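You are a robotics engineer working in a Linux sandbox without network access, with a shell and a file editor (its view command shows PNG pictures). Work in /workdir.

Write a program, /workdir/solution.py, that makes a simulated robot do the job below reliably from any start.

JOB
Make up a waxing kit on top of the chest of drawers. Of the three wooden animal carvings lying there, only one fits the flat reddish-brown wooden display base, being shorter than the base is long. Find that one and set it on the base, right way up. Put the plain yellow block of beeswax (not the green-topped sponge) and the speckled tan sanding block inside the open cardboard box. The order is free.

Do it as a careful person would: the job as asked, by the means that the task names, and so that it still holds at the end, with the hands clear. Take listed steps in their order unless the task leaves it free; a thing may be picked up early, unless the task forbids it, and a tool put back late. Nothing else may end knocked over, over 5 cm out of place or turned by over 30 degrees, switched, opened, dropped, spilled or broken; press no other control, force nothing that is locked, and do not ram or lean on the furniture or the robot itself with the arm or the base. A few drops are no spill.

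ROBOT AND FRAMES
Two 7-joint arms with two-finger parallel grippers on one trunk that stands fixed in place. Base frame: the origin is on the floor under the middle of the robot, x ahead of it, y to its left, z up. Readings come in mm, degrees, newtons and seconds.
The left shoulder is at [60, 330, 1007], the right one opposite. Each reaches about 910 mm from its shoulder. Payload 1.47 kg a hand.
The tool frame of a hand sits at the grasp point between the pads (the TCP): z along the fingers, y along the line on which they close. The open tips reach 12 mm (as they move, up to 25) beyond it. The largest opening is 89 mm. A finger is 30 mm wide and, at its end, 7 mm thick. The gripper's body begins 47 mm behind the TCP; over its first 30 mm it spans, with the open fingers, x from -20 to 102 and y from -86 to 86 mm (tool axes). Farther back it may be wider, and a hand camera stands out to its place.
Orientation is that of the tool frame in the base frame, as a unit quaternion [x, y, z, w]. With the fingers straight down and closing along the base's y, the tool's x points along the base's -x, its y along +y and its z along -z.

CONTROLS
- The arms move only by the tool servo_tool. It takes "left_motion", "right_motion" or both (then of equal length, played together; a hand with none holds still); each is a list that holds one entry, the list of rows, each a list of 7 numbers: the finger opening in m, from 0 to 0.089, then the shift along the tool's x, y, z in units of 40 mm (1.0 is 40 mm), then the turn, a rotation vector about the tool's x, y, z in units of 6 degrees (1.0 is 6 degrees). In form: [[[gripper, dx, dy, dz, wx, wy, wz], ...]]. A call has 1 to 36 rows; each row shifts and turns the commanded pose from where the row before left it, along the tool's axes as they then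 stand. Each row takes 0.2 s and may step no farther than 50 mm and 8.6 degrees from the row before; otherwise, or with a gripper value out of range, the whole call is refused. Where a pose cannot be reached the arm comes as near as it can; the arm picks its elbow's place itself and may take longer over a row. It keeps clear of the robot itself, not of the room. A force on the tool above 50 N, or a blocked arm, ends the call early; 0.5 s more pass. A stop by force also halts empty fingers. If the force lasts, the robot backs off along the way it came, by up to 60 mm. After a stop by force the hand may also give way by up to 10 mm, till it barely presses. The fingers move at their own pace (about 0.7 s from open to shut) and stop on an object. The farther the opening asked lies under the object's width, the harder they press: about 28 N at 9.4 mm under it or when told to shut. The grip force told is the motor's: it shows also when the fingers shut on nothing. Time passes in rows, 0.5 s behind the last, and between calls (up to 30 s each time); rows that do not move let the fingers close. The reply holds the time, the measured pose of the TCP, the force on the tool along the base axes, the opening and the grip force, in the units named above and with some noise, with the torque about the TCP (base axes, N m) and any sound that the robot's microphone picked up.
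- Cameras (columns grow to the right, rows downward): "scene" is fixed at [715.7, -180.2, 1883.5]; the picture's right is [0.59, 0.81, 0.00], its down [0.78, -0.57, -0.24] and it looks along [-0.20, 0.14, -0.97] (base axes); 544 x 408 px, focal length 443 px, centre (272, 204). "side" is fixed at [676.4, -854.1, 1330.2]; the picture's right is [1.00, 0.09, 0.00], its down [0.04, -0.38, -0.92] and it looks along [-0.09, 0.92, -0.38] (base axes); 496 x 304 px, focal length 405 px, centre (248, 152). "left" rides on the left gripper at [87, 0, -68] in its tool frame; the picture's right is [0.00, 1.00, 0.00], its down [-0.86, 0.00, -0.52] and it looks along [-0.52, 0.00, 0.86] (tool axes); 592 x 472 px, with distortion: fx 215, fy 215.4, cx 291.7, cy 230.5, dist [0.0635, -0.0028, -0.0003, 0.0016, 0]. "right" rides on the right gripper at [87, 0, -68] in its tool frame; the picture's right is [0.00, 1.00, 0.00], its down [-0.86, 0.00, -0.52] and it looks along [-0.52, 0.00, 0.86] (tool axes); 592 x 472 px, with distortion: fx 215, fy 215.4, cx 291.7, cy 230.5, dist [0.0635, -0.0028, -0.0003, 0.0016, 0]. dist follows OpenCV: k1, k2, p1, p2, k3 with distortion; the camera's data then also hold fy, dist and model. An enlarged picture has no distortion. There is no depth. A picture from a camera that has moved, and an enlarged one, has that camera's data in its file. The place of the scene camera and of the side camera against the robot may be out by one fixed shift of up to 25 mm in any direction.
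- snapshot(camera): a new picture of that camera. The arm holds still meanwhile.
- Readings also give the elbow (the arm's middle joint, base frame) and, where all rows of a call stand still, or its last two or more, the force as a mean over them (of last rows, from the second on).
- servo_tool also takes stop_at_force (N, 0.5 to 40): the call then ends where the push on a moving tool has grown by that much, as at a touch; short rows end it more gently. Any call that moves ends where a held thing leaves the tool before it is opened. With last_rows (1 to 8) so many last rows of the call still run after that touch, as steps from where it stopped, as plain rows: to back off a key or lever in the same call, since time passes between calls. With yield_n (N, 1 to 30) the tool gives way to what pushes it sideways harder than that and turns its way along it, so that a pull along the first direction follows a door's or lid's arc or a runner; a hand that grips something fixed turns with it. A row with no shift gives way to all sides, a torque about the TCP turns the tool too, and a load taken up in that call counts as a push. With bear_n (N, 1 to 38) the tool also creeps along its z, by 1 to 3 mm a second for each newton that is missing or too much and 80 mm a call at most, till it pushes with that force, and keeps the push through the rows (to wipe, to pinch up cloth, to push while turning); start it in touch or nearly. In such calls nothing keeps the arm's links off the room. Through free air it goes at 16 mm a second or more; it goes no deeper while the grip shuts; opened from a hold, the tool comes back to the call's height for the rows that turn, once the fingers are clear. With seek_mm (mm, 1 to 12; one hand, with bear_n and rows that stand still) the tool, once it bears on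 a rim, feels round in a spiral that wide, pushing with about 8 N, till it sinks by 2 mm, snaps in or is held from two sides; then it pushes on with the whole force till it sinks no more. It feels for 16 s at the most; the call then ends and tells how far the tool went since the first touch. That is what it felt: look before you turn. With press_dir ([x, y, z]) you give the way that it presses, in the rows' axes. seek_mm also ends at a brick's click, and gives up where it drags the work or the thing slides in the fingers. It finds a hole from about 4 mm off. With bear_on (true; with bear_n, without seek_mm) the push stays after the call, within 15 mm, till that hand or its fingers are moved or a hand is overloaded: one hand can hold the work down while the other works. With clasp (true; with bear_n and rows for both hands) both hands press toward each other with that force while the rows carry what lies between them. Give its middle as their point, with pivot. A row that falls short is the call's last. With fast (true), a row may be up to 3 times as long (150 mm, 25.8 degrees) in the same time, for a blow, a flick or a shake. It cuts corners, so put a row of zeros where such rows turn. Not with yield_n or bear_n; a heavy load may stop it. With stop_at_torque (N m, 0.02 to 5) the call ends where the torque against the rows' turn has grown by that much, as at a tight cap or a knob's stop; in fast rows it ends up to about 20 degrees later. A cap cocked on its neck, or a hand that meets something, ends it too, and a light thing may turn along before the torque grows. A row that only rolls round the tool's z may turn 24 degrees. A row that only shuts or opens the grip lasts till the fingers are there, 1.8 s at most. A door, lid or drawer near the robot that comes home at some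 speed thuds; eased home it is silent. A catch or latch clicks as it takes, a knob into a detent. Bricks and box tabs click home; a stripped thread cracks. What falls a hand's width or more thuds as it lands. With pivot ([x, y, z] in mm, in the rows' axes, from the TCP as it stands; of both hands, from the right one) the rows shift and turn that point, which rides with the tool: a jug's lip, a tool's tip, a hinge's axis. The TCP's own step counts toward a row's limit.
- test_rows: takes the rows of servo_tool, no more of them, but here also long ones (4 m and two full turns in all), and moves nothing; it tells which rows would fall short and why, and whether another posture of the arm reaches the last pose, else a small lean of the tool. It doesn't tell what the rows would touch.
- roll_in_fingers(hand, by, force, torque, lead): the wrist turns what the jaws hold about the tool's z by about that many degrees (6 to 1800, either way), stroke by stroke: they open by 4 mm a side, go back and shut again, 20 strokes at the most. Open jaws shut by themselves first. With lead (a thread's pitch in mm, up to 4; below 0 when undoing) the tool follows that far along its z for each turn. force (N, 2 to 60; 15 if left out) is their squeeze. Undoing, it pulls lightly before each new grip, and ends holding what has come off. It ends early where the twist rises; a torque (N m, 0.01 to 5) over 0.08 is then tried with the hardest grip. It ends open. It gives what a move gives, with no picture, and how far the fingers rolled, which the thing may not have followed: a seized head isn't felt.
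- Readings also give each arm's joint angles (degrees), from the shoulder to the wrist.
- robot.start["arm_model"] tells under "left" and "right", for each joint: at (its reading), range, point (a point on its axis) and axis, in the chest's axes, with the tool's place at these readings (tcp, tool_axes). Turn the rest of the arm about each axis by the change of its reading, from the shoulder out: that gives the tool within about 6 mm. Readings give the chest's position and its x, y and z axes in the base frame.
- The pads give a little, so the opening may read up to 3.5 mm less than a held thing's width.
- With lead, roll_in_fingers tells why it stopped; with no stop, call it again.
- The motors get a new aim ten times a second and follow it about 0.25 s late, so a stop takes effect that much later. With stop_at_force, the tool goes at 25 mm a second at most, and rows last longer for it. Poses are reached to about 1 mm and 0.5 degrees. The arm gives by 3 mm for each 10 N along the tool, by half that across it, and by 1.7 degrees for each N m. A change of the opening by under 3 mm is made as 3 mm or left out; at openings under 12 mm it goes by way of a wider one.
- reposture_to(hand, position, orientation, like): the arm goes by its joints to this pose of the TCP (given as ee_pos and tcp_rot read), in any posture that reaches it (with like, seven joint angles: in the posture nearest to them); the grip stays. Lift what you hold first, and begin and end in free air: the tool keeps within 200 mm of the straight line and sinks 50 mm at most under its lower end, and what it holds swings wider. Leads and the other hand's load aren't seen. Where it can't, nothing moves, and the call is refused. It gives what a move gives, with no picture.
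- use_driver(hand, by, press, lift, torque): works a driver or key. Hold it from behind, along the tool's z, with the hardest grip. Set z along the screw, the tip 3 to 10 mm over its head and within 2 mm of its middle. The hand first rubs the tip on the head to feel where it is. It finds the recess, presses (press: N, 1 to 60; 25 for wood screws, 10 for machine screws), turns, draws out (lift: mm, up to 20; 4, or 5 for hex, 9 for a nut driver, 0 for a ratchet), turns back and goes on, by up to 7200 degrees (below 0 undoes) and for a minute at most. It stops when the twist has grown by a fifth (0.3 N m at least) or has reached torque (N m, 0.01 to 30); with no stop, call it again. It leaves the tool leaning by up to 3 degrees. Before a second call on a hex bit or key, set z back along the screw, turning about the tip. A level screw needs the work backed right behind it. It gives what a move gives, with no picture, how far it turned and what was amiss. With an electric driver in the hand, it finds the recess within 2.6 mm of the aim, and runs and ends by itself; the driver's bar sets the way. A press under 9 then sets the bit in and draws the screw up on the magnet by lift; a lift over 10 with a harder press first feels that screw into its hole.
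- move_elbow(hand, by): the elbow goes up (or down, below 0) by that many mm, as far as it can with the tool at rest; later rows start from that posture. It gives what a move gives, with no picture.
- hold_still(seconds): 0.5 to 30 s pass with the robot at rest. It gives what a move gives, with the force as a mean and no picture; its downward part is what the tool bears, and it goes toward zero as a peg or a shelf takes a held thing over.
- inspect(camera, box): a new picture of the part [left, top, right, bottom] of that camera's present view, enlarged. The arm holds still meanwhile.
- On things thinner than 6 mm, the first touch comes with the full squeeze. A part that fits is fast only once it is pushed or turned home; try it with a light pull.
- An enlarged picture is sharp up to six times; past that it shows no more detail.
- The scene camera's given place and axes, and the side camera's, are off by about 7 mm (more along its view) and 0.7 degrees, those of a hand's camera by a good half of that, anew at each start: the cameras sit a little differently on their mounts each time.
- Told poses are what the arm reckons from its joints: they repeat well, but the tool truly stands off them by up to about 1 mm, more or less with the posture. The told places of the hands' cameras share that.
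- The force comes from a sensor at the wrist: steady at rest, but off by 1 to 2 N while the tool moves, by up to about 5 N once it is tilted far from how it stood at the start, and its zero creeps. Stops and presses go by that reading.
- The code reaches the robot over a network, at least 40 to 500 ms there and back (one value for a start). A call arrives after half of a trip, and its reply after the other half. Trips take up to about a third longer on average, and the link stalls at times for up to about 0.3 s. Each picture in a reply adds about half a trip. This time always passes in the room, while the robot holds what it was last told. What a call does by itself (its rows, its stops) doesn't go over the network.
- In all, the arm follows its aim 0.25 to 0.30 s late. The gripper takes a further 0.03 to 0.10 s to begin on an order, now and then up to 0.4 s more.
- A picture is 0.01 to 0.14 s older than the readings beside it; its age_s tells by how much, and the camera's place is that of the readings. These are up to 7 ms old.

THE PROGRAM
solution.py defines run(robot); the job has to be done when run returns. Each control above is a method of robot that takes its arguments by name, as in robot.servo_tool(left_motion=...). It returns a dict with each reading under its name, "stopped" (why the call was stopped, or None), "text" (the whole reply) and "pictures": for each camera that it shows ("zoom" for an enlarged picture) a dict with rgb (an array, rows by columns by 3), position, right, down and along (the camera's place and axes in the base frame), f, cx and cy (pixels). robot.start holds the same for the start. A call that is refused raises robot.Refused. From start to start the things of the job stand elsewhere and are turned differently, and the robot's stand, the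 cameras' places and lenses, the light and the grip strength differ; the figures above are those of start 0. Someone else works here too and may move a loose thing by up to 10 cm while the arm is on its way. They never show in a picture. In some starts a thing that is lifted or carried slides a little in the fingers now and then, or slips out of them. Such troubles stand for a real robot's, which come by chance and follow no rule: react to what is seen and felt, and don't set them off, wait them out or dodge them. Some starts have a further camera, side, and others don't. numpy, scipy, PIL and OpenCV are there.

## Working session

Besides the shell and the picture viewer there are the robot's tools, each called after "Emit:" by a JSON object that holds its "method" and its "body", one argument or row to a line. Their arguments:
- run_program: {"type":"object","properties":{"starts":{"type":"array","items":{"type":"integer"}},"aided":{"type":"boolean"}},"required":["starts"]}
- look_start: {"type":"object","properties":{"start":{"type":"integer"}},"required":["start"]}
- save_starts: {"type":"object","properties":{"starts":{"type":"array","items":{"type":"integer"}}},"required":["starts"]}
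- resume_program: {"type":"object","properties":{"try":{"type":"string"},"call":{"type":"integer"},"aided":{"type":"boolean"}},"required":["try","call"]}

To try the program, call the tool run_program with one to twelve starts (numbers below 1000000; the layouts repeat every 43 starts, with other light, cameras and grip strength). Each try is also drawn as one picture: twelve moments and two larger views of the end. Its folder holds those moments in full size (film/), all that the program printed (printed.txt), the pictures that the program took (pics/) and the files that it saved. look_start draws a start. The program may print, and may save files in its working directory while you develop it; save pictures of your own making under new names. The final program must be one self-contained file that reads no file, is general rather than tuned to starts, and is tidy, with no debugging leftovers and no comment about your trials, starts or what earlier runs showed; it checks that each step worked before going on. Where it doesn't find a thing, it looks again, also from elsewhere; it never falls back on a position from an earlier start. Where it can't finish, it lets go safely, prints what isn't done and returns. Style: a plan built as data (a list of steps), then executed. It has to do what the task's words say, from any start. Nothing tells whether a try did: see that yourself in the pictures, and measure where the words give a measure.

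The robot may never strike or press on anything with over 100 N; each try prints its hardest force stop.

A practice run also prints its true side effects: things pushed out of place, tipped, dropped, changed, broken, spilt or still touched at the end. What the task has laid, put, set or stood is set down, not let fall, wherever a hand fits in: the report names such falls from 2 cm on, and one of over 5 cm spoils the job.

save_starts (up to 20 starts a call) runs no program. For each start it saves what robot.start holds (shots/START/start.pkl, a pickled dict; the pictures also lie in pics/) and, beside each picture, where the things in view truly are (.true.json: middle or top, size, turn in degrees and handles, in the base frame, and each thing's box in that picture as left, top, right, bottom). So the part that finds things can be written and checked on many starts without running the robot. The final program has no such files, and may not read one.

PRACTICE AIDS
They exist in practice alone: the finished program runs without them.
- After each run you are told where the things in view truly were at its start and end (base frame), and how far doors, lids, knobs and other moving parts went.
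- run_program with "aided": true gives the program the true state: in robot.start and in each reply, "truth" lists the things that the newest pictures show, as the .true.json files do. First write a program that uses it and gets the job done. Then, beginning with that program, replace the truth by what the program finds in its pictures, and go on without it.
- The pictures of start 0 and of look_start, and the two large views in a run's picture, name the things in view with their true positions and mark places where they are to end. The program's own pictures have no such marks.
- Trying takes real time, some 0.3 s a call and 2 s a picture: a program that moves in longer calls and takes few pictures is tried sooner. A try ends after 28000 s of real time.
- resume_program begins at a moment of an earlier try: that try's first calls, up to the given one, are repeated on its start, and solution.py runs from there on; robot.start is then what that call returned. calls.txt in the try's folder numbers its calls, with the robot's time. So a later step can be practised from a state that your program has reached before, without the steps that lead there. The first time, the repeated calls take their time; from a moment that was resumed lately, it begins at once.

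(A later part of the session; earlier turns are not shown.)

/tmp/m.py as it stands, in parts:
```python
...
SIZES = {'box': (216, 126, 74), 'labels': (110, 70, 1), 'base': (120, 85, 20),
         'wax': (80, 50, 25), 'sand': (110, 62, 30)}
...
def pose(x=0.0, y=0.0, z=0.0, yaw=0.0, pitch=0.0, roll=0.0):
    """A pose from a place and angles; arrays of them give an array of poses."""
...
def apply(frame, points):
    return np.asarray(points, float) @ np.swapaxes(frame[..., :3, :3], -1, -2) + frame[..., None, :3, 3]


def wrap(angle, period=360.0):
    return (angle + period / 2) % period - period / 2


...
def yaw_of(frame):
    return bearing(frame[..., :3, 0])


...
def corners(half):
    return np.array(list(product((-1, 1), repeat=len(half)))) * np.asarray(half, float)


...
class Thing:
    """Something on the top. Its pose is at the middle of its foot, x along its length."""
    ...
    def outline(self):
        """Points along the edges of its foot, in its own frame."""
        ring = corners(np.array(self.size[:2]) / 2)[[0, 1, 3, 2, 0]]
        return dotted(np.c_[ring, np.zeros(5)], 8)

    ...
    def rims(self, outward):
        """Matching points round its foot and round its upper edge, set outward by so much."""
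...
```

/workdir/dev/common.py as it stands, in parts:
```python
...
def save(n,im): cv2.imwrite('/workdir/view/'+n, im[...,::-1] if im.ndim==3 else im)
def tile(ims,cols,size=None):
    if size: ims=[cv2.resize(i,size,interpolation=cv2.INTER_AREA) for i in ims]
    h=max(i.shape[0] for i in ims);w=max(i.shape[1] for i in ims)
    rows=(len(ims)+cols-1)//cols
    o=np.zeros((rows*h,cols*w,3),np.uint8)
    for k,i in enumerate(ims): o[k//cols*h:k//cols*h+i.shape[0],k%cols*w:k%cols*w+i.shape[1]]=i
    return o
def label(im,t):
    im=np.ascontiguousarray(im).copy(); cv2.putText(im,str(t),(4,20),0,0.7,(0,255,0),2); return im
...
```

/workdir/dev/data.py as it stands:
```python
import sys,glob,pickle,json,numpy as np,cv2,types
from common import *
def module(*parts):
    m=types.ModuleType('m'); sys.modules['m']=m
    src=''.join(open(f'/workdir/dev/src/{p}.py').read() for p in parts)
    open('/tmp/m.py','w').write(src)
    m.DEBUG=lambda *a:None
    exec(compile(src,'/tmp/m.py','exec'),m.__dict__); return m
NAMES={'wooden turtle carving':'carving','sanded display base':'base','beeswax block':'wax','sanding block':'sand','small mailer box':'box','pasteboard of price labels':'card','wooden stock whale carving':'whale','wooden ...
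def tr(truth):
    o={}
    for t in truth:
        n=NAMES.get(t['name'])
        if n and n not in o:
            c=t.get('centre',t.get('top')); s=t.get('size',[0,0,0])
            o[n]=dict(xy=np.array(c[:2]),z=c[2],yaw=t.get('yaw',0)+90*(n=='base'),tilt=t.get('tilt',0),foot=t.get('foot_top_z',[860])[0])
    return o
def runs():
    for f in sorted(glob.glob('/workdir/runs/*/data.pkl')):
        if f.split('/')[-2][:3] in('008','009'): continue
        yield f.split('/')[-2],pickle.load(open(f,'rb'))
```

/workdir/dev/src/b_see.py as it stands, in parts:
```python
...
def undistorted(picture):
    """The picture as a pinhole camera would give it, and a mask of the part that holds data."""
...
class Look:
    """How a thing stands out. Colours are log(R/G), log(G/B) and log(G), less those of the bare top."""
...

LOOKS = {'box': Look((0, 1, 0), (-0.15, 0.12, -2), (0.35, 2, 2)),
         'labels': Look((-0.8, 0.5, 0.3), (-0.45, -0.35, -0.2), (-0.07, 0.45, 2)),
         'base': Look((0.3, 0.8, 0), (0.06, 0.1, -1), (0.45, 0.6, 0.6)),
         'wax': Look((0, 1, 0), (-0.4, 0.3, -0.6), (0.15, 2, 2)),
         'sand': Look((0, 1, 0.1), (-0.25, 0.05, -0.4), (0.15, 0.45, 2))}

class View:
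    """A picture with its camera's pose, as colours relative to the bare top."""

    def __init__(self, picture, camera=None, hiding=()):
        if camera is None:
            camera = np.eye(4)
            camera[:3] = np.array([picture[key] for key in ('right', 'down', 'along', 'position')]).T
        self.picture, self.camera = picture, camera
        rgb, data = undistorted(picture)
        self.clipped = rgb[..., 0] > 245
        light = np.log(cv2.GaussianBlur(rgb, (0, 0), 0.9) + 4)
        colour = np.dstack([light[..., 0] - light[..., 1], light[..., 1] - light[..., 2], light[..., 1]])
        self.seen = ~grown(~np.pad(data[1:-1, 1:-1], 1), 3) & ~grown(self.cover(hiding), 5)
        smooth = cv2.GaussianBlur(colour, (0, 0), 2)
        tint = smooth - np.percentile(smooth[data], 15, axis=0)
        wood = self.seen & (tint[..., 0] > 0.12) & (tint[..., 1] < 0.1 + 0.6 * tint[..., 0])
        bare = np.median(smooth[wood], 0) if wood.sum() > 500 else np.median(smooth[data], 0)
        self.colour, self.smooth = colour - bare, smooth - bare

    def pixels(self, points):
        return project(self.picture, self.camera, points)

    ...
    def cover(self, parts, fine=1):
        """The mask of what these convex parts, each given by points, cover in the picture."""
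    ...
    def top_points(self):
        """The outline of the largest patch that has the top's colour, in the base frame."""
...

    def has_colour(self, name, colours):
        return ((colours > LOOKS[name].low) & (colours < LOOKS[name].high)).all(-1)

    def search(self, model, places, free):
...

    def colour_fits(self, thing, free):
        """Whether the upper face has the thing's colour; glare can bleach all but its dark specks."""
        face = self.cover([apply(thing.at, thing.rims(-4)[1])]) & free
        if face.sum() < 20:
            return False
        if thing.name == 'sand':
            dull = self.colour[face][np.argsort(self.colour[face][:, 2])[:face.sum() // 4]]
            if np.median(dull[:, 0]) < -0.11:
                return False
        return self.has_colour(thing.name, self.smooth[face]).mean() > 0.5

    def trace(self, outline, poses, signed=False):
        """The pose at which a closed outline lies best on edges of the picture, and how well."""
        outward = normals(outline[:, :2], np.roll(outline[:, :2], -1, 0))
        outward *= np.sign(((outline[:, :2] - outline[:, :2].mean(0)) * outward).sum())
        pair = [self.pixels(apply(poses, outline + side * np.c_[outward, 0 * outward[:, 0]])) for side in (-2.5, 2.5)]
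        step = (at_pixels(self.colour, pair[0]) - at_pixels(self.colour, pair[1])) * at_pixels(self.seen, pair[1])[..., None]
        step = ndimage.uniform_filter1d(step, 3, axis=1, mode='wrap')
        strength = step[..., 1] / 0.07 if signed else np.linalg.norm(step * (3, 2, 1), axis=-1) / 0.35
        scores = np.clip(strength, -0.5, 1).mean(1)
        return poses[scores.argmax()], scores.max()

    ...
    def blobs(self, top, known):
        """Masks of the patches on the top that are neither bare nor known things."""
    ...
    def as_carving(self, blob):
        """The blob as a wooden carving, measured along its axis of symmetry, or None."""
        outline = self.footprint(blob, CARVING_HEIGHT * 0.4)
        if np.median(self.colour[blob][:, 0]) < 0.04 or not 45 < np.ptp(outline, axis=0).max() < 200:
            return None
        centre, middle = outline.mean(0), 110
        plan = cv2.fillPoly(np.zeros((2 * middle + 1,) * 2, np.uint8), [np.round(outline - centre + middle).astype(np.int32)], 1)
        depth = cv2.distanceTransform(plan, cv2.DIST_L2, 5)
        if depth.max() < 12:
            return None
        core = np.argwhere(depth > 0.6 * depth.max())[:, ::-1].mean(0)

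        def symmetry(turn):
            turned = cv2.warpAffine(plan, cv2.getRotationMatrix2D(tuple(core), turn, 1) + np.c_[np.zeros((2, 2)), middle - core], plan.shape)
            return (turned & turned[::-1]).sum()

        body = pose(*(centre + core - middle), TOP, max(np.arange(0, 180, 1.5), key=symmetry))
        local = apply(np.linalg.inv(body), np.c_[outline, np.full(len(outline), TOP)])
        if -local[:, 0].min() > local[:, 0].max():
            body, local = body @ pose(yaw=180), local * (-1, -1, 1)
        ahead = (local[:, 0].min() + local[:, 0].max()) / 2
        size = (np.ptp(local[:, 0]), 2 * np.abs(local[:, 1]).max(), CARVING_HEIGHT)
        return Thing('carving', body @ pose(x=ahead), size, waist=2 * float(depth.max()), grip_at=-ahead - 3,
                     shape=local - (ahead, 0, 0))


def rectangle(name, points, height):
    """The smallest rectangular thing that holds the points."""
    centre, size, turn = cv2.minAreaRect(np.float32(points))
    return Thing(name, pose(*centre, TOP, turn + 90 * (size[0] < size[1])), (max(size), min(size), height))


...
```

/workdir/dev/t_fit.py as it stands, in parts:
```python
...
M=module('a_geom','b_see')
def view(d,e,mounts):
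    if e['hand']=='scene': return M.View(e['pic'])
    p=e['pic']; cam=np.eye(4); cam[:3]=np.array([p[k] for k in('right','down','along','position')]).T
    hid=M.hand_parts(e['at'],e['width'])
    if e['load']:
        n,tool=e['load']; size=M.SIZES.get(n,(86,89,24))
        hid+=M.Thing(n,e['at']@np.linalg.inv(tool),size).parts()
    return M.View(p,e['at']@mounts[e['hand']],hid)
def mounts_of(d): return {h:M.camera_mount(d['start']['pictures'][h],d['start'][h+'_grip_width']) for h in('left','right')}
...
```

View /workdir/view/g.png

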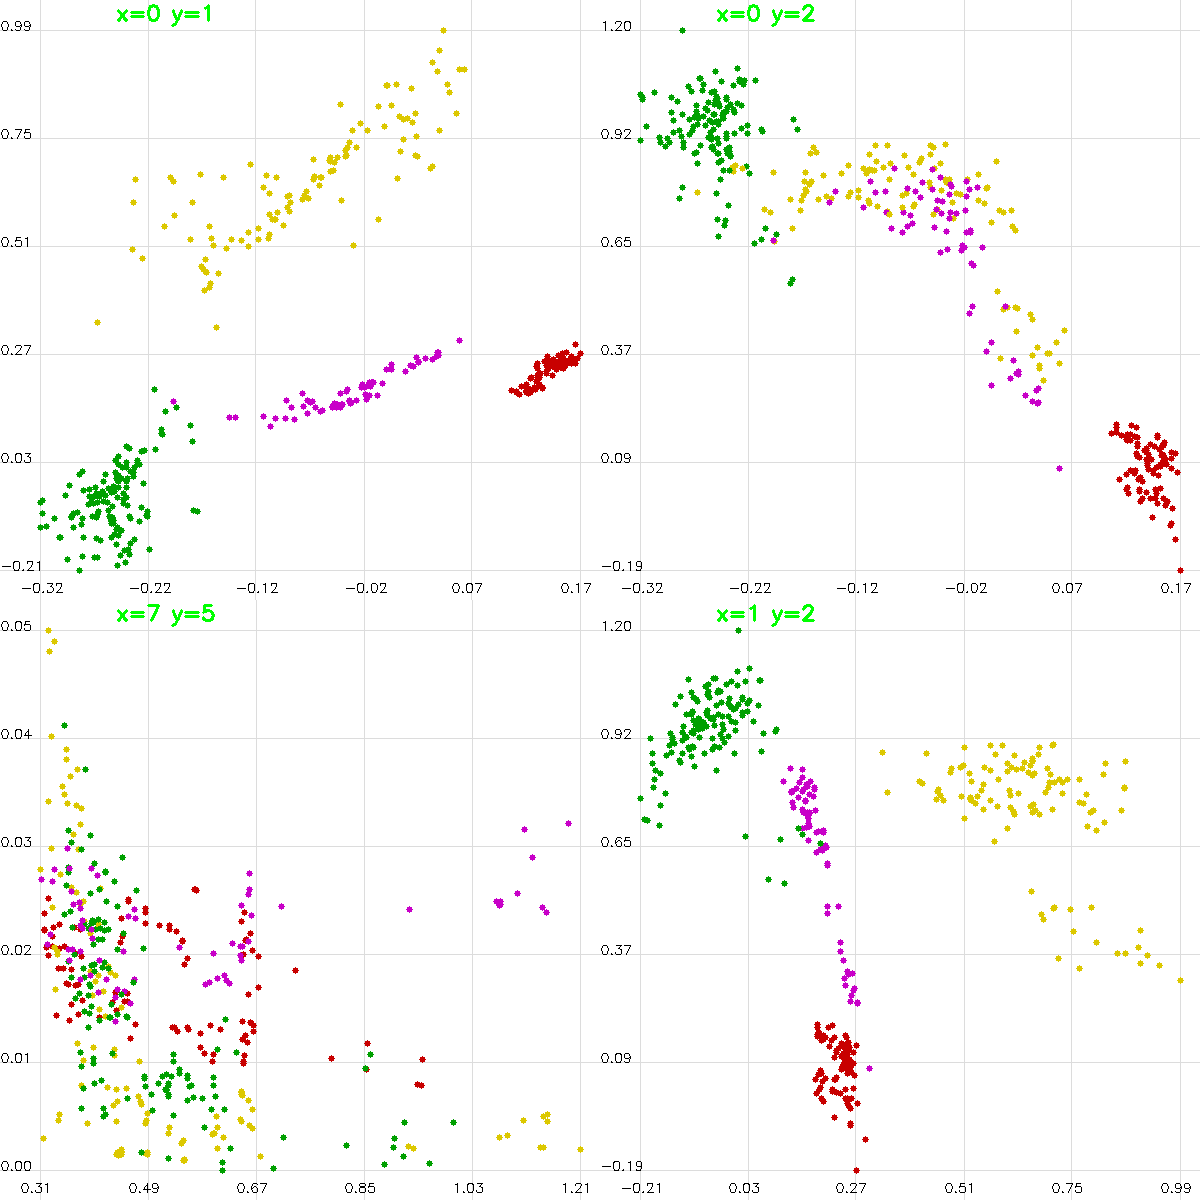

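```bash
cd /workdir/dev; python - <<'E'
s=open('src/b_see.py').read()
a=s.index("LOOKS = {"); b=s.index("class View:")
s=s[:a]+'''LOOKS = {'box': Look((0, 1, 0), (-0.1, 0.18, -2), (0.3, 2, 2)),
         'labels': Look((-0.8, 0.5, 0.3), (-0.4, -0.3, 0.2), (-0.15, 0.3, 2)),
         'base': Look((0.3, 0.8, 0), (0.085, 0.13, -1), (0.4, 0.5, 0.4)),
         'wax': Look((0, 1, 0), (-0.35, 0.32, 0), (0.12, 2, 2)),
         'sand': Look((0, 1, 0.1), (-0.21, 0.1, 0), (0.085, 0.34, 2))}


'''+s[b:]
s=s.replace('''    def has_colour(self, name, colours):
        return ((colours > LOOKS[name].low) & (colours < LOOKS[name].high)).all(-1)
''','''    @staticmethod
    def has_colour(name, colours, play=0.06):
        return ((colours + play > LOOKS[name].low) & (colours - play < LOOKS[name].high)).all(-1)
''')
a=s.index("    def colour_fits"); b=s.index("    def trace")
s=s[:a]+'''    def colour_fits(self, thing, free):
        """How well the upper face has the thing's colour, from 0 to 1."""
        face = self.smooth[self.cover([apply(thing.at, thing.rims(-4)[1])]) & free]
        if len(face) < 20 or self.has_colour(thing.name, face).mean() < 0.5:
            return 0.0
        return 1.0 if self.has_colour(thing.name, np.median(face, 0), play=0) else 0.7

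'''+s[b:]
s=s.replace("        self.clipped = rgb[..., 0] > 245\n","")
open('src/b_see.py','w').write(s)
E
cat > t_blob.py <<'E'
from t_fit import *
E=collections.defaultdict(list); ims=[]
for r,d in runs():
    mounts=mounts_of(d)
    top=M.rectangle('top',np.concatenate([view(d,d['data'][i],mounts).top_points() for i in (1,2)]),0)
    for i,e in enumerate(d['data']):
        if e['hand']=='scene' or (i>2 and e['name']!='carving'): continue
        v=view(d,e,mounts); t=tr(e['truth'])
        t={**tr(d['data'][2]['truth']),**t}
        if 'card' in t: t['labels']=t['card']
        T={n:M.Thing(n,M.pose(*o['xy'],860,o['yaw']+90*(n=='labels')),M.SIZES[n]) for n,o in t.items() if n in M.SIZES and o['foot']<862}
        im=M.undistorted(e['pic'])[0].astype(np.uint8); got=0
        for b in v.blobs(top,list(T.values())):
            cv2.drawContours(im,cv2.findContours(b.astype(np.uint8),0,1)[0],-1,(0,255,0),1)
            c=v.as_carving(b)
            if c and 'carving' in t and np.linalg.norm(c.xy-t['carving']['xy'])<40:
                q=np.linalg.inv(M.pose(*t['carving']['xy'],860,t['carving']['yaw']))@c.at; got=1
                print(r,i,round(e['at'][2,3]),q[:2,3].round(1),round(float(M.yaw_of(q))),np.round(c.size[:2]),round(c.waist),round(c.grip_at),round(q[0,3]+c.grip_at))
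            elif c: print('      other',r,i,np.round(c.size[:2]),round(c.waist))
        if not got: print(r,i,'no turtle')
        if i in(1,4,5): ims.append(label(im,f'{r} {i}'))
save('g.png',tile(ims[:12],3))
E
python t_blob.py
```

```text
      other 010_start0 1 [143.  64.] 42
      other 010_start0 1 [143.  71.] 46
010_start0 1 1200 [3.2 0.6] 0 [74. 71.] 43 -9 -6
      other 010_start0 2 [145. 101.] 56
      other 010_start0 2 [142.  99.] 56
010_start0 2 1200 [ 4.5 -2.9] 0 [75. 65.] 48 -8 -4
      other 010_start0 4 [127.  86.] 39
      other 010_start0 4 [147.  85.] 49
010_start0 4 1085 [2.3 0.5] 0 [78. 77.] 45 -9 -7
010_start0 5 946 [3.3 0.1] 0 [81. 80.] 46 -10 -7
      other 010_start0 5 [146. 105.] 54
      other 010_start0 7 [144.  91.] 42
010_start0 7 1085 [4.  1.1] 0 [77. 76.] 44 -10 -6
      other 010_start0 7 [148.  75.] 53
010_start0 8 945 [ 3.1 -0.1] -1 [80. 79.] 47 -9 -6
      other 010_start0 8 [135.  67.] 24
      other 010_start0 10 [ 82. 181.] 42
010_start0 10 1085 [2.7 0.5] 1 [78. 76.] 45 -9 -6
      other 010_start0 10 [148.  74.] 52
010_start0 11 945 [ 2.5 -0.3] -1 [81. 79.] 47 -9 -7
      other 010_start0 11 [57. 97.] 35
      other 011_start1 1 [143.  72.] 41
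      other 011_start1 1 [143.  69.] 47
011_start1 1 1200 [ 1.1 -0.6] -1 [76. 77.] 44 -8 -7
      other 011_start1 2 [147. 103.] 57
      other 011_start1 2 [ 45. 113.] 32
011_start1 2 1200 [ 0.3 -1.2] -2 [77. 76.] 51 -7 -7
      other 011_start1 4 [147.  89.] 42
      other 011_start1 4 [140.  63.] 51
011_start1 4 1085 [1.1 0.5] 0 [79. 78.] 46 -8 -7
      other 011_start1 5 [144.  81.] 31
011_start1 5 945 [ 1.5 -0.1] 0 [83. 80.] 50 -6 -5
      other 011_start20 1 [145.  70.] 42
      other 011_start20 1 [144.  77.] 48
011_start20 1 1200 [ 2.9 -1.3] 1 [77. 75.] 44 -10 -7
      other 011_start20 2 [149. 102.] 57
      other 011_start20 2 [ 71. 202.] 38
011_start20 2 1200 [ 6.4 -1.1] 179 [82. 77.] 33 -10 -4
      other 011_start20 4 [129.  81.] 38
      other 011_start20 4 [149.  83.] 48
011_start20 4 1085 [ 2.4 -0.5] 1 [78. 77.] 46 -10 -7
011_start20 5 944 [ 3.2 -0.1] 1 [83. 79.] 48 -9 -6
      other 011_start31 1 [142.  67.] 42
      other 011_start31 1 [145.  78.] 45
011_start31 1 no turtle
      other 011_start31 2 [148.  96.] 54
      other 011_start31 2 [149.  95.] 56
011_start31 2 no turtle
      other 011_start31 4 [149.  92.] 52
011_start31 4 1085 [3.  0.6] 0 [81. 78.] 46 -8 -5
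      other 011_start31 5 [143.  89.] 42
011_start31 5 1085 [2.2 0.2] 0 [80. 77.] 45 -10 -8
      other 011_start31 5 [112.  90.] 52
011_start31 6 946 [2.8 0.2] 0 [81. 79.] 47 -10 -7
      other 011_start31 6 [ 63. 129.] 48
      other 011_start47 1 [145.  72.] 39
      other 011_start47 1 [145.  64.] 48
011_start47 1 1200 [2.1 2.2] -1 [78. 75.] 43 -8 -6
      other 011_start47 2 [ 66. 144.] 44
011_start47 2 1200 [3.2 3.9] -2 [76. 74.] 35 -21 -18
      other 011_start47 4 [145.  98.] 44
011_start47 4 1085 [2.4 1.5] -1 [80. 79.] 46 -9 -6
      other 011_start47 4 [150.  98.] 54
011_start47 5 941 [2.7 0.7] 1 [83. 80.] 46 -8 -6
      other 011_start47 7 [ 85. 186.] 43
011_start47 7 1085 [0.7 0.2] 0 [79. 79.] 46 -9 -8
      other 011_start47 7 [150.  95.] 53
011_start47 8 940 [ 1.4 -0.5] 0 [82. 81.] 48 -9 -7
      other 011_start6 1 [141.  68.] 41
      other 011_start6 1 [145.  69.] 45
011_start6 1 1200 [ 2.4 -0.3] 0 [77. 72.] 44 -9 -7
      other 011_start6 2 [143. 102.] 56
      other 011_start6 2 [145. 108.] 62
011_start6 2 1200 [4.5 2. ] 0 [77. 86.] 48 -8 -4
      other 011_start6 4 [111.  85.] 38
      other 011_start6 4 [148.  86.] 50
011_start6 4 1085 [2.  0.3] 0 [80. 78.] 45 -9 -7
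      other 011_start6 5 [143.  98.] 48
011_start6 5 940 [3.5 0.7] 0 [83. 81.] 48 -8 -4
      other 011_start9 1 [142.  68.] 43
      other 011_start9 1 [145.  76.] 45
011_start9 1 1200 [ 0.6 -0. ] 1 [79. 80.] 45 -8 -7
      other 011_start9 2 [143.  98.] 55
      other 011_start9 2 [147. 104.] 64
011_start9 2 1200 [5.3 1.5] 4 [75. 82.] 48 -9 -4
      other 011_start9 4 [145.  89.] 41
011_start9 4 1085 [ 0.9 -0.6] 1 [80. 80.] 46 -9 -8
      other 011_start9 4 [119.  92.] 52
      other 011_start9 5 [159. 123.] 71
011_start9 5 933 [ 1.5 -1.8] -1 [78. 82.] 47 -10 -9
      other 011_start9 7 [146.  80.] 41
      other 011_start9 7 [149.  66.] 50
011_start9 7 1085 [ 0.7 -0.8] 1 [80. 79.] 46 -9 -9
      other 011_start9 7 [101.  30.] 26
      other 011_start9 8 [94. 70.] 27
      other 011_start9 8 [160. 105.] 57
011_start9 8 932 [ 1.2 -1.4] -1 [80. 79.] 46 -9 -8
```

View /workdir/view/g.png

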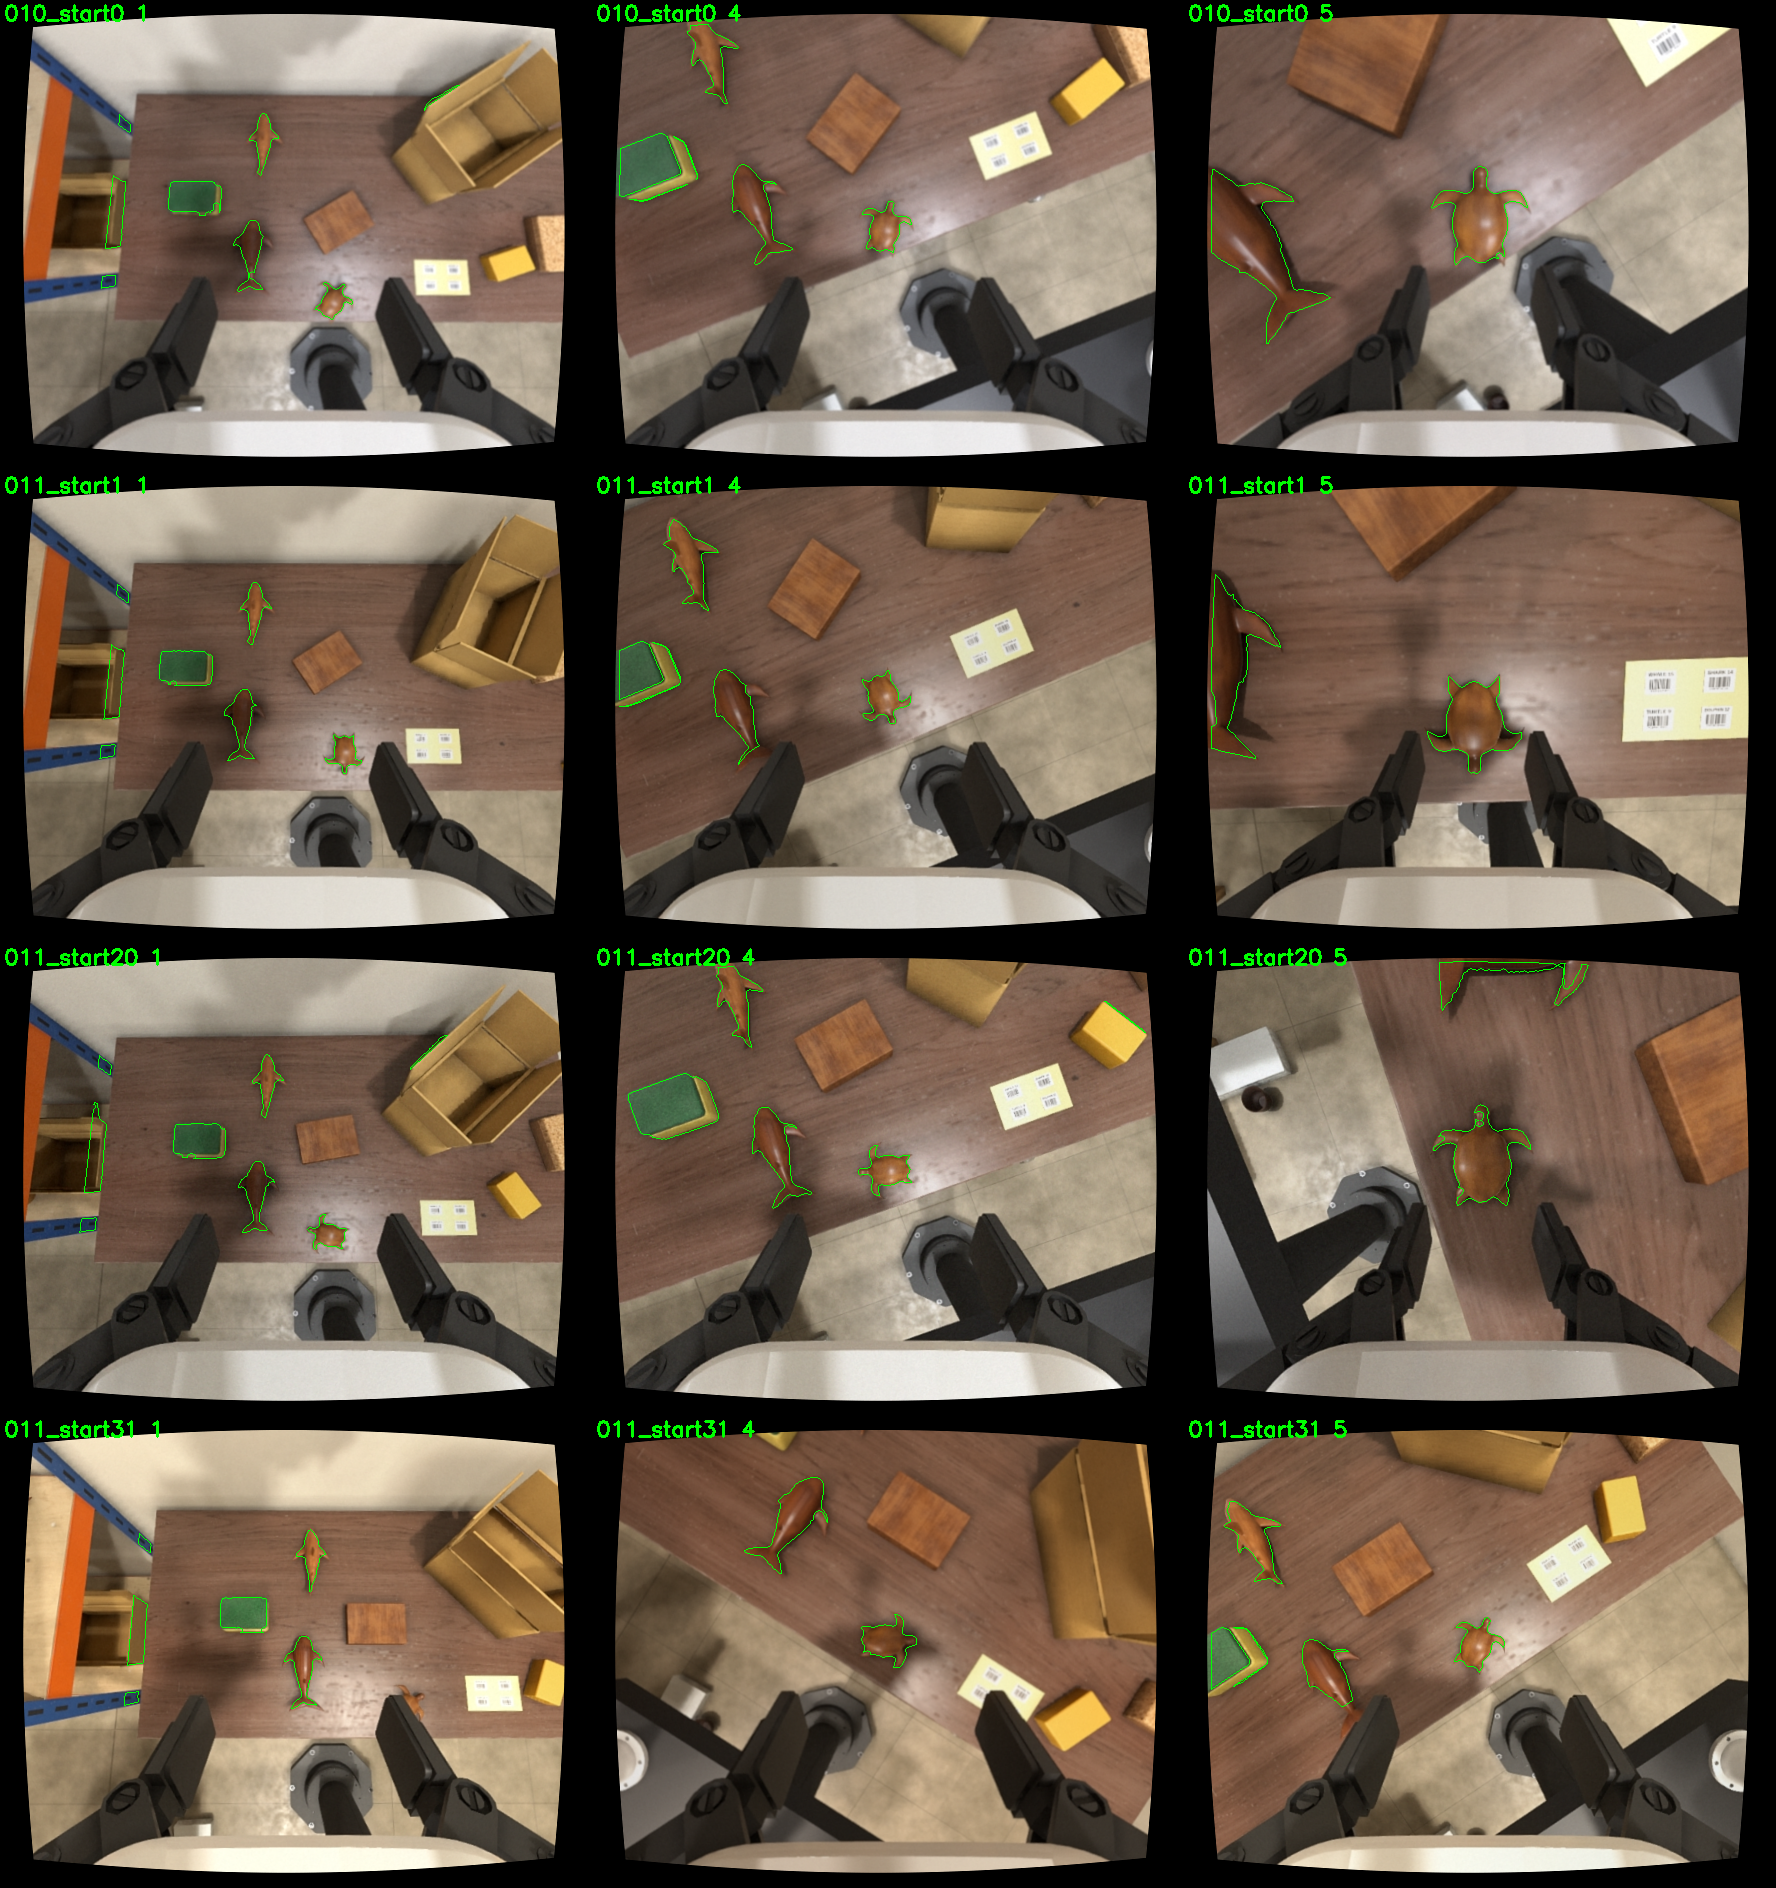

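```bash
cd /workdir/dev; sed -i 's/grip_at=-ahead - 3,/grip_at=-ahead - 10,/' src/b_see.py; cat > t_trace.py <<'E'
from t_fit import *
ims=[]
def crop(e,v,c,w,pts,txt):
    im=M.undistorted(e['pic'])[0].astype(np.uint8); c=v.pixels(c); k=200/w
    A=np.array([[k,0,200-k*c[0]],[0,k,200-k*c[1]]]); im=cv2.warpAffine(im,A,(400,400),flags=cv2.INTER_CUBIC)
    for P in pts:
        for u in v.pixels(P): cv2.circle(im,tuple(np.round(A@np.r_[u,1]).astype(int).tolist()),1,(0,255,0),-1)
    ims.append(label(im,txt))
for r,d in runs():
    mounts=mounts_of(d); shape=None
    top=M.rectangle('top',np.concatenate([view(d,d['data'][i],mounts).top_points() for i in (1,2)]),0)
    for i,e in enumerate(d['data']):
        if e['hand']=='scene' or e['load']: continue
        t=tr(e['truth'])
        if e['name']=='carving':
            v=view(d,e,mounts); T=[M.Thing(n,M.pose(*o['xy'],860,o['yaw']),M.SIZES[n]) for n,o in t.items() if n in M.SIZES]
            for b in v.blobs(top,T):
                c=v.as_carving(b)
                if c and np.linalg.norm(c.xy-t['carving']['xy'])<20: shape=c.shape
        if e['name']=='base' and shape is not None:
            v=view(d,e,mounts); base=M.pose(*t['base']['xy'],880,t['base']['yaw'])
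            x,y,a=(q.ravel() for q in np.meshgrid(np.arange(-30,31,3),np.arange(-21,22,3),np.arange(0,360,6)))
            o=shape[::max(1,len(shape)//50)]+(0,0,10); t0=time.time()
            at,sc=v.trace(o,base@M.pose(x,y,0,a),signed=True); at2,sc2=v.trace(o,base@M.pose(x,y,0,a))
            on=t['carving']['foot']>870
            print(r,i,'on' if on else 'off',round(sc,2),(at[:2,3]-t['carving']['xy']).round(),round(float(M.wrap(M.yaw_of(at)-t['carving']['yaw']))),'|',round(sc2,2),(at2[:2,3]-t['carving']['xy']).round(),round(float(M.wrap(M.yaw_of(at2)-t['carving']['yaw']))),round(time.time()-t0,1))
            if on: crop(e,v,base[:3,3],65,[M.apply(at2,o)],f'{r[4:]} {i} {sc:.2f} {sc2:.2f}')
        if e['name']=='box' and e['at'][2,3]>1060:
            v=view(d,e,mounts); box=M.pose(*t['box']['xy'],863,t['box']['yaw']); pts=[]; txt=''
            for n in('sand','wax'):
                th=M.Thing(n,M.pose(),M.SIZES[n]); x,y,a=(q.ravel() for q in np.meshgrid(np.arange(-81,82,3),np.arange(-36,37,3),np.arange(0,180,5)))
                P=M.pose(x,y,0,a); ok=(abs(M.apply(P,np.c_[M.corners(np.array(th.size[:2])/2),np.zeros(4)])[...,:2])<(109,64)).all((1,2))
                o=th.outline()+(0,0,th.size[2]); o=o[np.r_[True,np.linalg.norm(np.diff(o,axis=0),axis=1)>1]][:-1]
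                at,sc=v.trace(o,box@P[ok]); inb=n in t and np.linalg.norm(t[n]['xy']-t['box']['xy'])<80
                face=v.cover([M.apply(at,o*(.85,.85,1))]); 
                print('    ',r,i,n,'IN' if inb else 'out',round(sc,2),(at[:2,3]-t[n]['xy']).round() if inb else '',np.median(v.colour[face],0).round(2),np.median(abs(v.colour-v.smooth)[face][:,2]).round(3))
                if inb: pts.append(M.apply(at,o)); txt+=f' {sc:.2f}'
            if pts: crop(e,v,box[:3,3],130,pts,f'{r[4:]} {i}'+txt)
save('g.png',tile(ims,4))
E
python t_trace.py
```

```text
010_start0 6 off 0.44 [131.  26.] 0 | 0.43 [100.  60.] -24 0.4
010_start0 9 off 0.45 [128.  29.] 137 | 0.45 [128.  29.] 155 0.4
010_start0 13 on 0.89 [ 2. -3.] 0 | 0.81 [ 2. -3.] 0 0.4
     010_start0 14 sand out 0.68  [-0.01  0.34  0.16] 0.013
     010_start0 14 wax out 0.72  [-0.03  0.32  0.35] 0.012
     010_start0 17 sand out 0.65  [-0.01  0.33  0.15] 0.013
     010_start0 17 wax out 0.7  [-0.03  0.32  0.34] 0.011
     010_start0 22 sand out 0.68  [ 0.09  0.53 -0.28] 0.012
     010_start0 22 wax out 0.75  [0.   0.34 0.19] 0.015
     010_start0 28 sand IN 0.94 [-2. -1.] [ 0.1   0.34 -0.14] 0.024
     010_start0 28 wax out 0.77  [ 0.07  0.31 -0.23] 0.03
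     010_start0 32 sand IN 0.92 [-2. -1.] [ 0.1   0.35 -0.17] 0.025
     010_start0 32 wax IN 1.0 [-1. -0.] [0.1  0.85 0.2 ] 0.015
     010_start0 34 sand IN 0.91 [-3. -1.] [ 0.1   0.39 -0.2 ] 0.024
     010_start0 34 wax IN 1.0 [-1. -0.] [0.06 0.7  0.25] 0.013
011_start1 7 on 0.88 [2. 4.] 1 | 0.83 [-1.  2.] 1 0.6
     011_start1 8 sand out 0.68  [ 0.04  0.43 -0.35] 0.012
     011_start1 8 wax out 0.63  [-0.02  0.32  0.17] 0.012
     011_start1 13 sand out 0.66  [0.01 0.35 0.03] 0.013
     011_start1 13 wax out 0.68  [-0.02  0.32  0.25] 0.013
     011_start1 18 sand IN 0.94 [ 0. -2.] [ 0.1   0.39 -0.27] 0.027
     011_start1 18 wax out 0.71  [ 0.06  0.31 -0.17] 0.035
011_start20 7 on 0.75 [-3. -5.] 0 | 0.73 [ 3. -4.] 6 0.4
     011_start20 8 sand out 0.7  [-0.02  0.33  0.26] 0.01
     011_start20 8 wax out 0.7  [-0.04  0.32  0.41] 0.008
     011_start20 13 sand out 0.61  [ 0.1   0.57 -0.29] 0.008
     011_start20 13 wax out 0.61  [ 0.03  0.37 -0.02] 0.014
011_start31 8 on 0.88 [ 0. -2.] 0 | 0.89 [ 0. -2.] 0 0.4
     011_start31 9 sand out 0.68  [0.02 0.38 0.01] 0.009
     011_start31 9 wax out 0.66  [-0.03  0.33  0.29] 0.008
     011_start31 12 sand out 0.67  [ 0.03  0.42 -0.18] 0.01
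     011_start31 12 wax out 0.67  [-0.03  0.33  0.29] 0.008
     011_start31 14 sand out 0.73  [0.   0.34 0.15] 0.013
     011_start31 14 wax out 0.74  [-0.02  0.32  0.32] 0.009
011_start47 6 off 0.43 [196.  71.] -131 | 0.44 [219. 120.] -59 0.5
011_start47 10 on 0.89 [0. 1.] 0 | 0.85 [0. 1.] 0 0.3
     011_start47 11 sand out 0.65  [ 0.1   0.56 -0.35] 0.012
     011_start47 11 wax out 0.66  [-0.02  0.33  0.22] 0.012
     011_start47 13 sand out 0.65  [ 0.11  0.58 -0.39] 0.011
     011_start47 13 wax out 0.75  [-0.01  0.36  0.15] 0.015
     011_start47 17 sand IN 0.97 [ 0. -1.] [ 0.1   0.36 -0.13] 0.025
     011_start47 17 wax out 0.76  [ 0.03  0.29 -0.  ] 0.022
     011_start47 22 sand IN 0.96 [ 0. -1.] [ 0.1   0.35 -0.13] 0.025
     011_start47 22 wax IN 1.0 [-1. -0.] [0.07 0.74 0.23] 0.012
     011_start47 24 sand IN 0.94 [-0. -2.] [ 0.11  0.39 -0.19] 0.025
     011_start47 24 wax IN 1.0 [2. 0.] [0.1  0.84 0.13] 0.014
011_start6 7 on 0.84 [-2.  2.] 0 | 0.84 [-2.  2.] 0 0.4
     011_start6 8 sand out 0.77  [-0.03  0.32  0.31] 0.006
     011_start6 8 wax out 0.6  [ 0.09  0.57 -0.59] 0.01
     011_start6 9 sand out 0.8  [-0.03  0.32  0.31] 0.006
     011_start6 9 wax out 0.61  [ 0.09  0.58 -0.6 ] 0.01
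     011_start6 10 sand out 0.77  [-0.03  0.32  0.31] 0.006
     011_start6 10 wax out 0.61  [ 0.09  0.57 -0.58] 0.009
011_start9 6 off 0.45 [ 91. -62.] 150 | 0.47 [119. -35.] -6 0.3
011_start9 10 on 0.85 [-2.  0.] 0 | 0.91 [-2.  0.] 0 0.4
     011_start9 11 sand out 0.65  [ 0.06  0.43 -0.15] 0.009
     011_start9 11 wax out 0.67  [-0.02  0.32  0.29] 0.01
     011_start9 12 sand out 0.64  [ 0.07  0.47 -0.24] 0.008
     011_start9 12 wax out 0.68  [-0.02  0.32  0.27] 0.01
     011_start9 13 sand out 0.64  [ 0.06  0.44 -0.18] 0.009
     011_start9 13 wax out 0.68  [-0.02  0.32  0.29] 0.011
```

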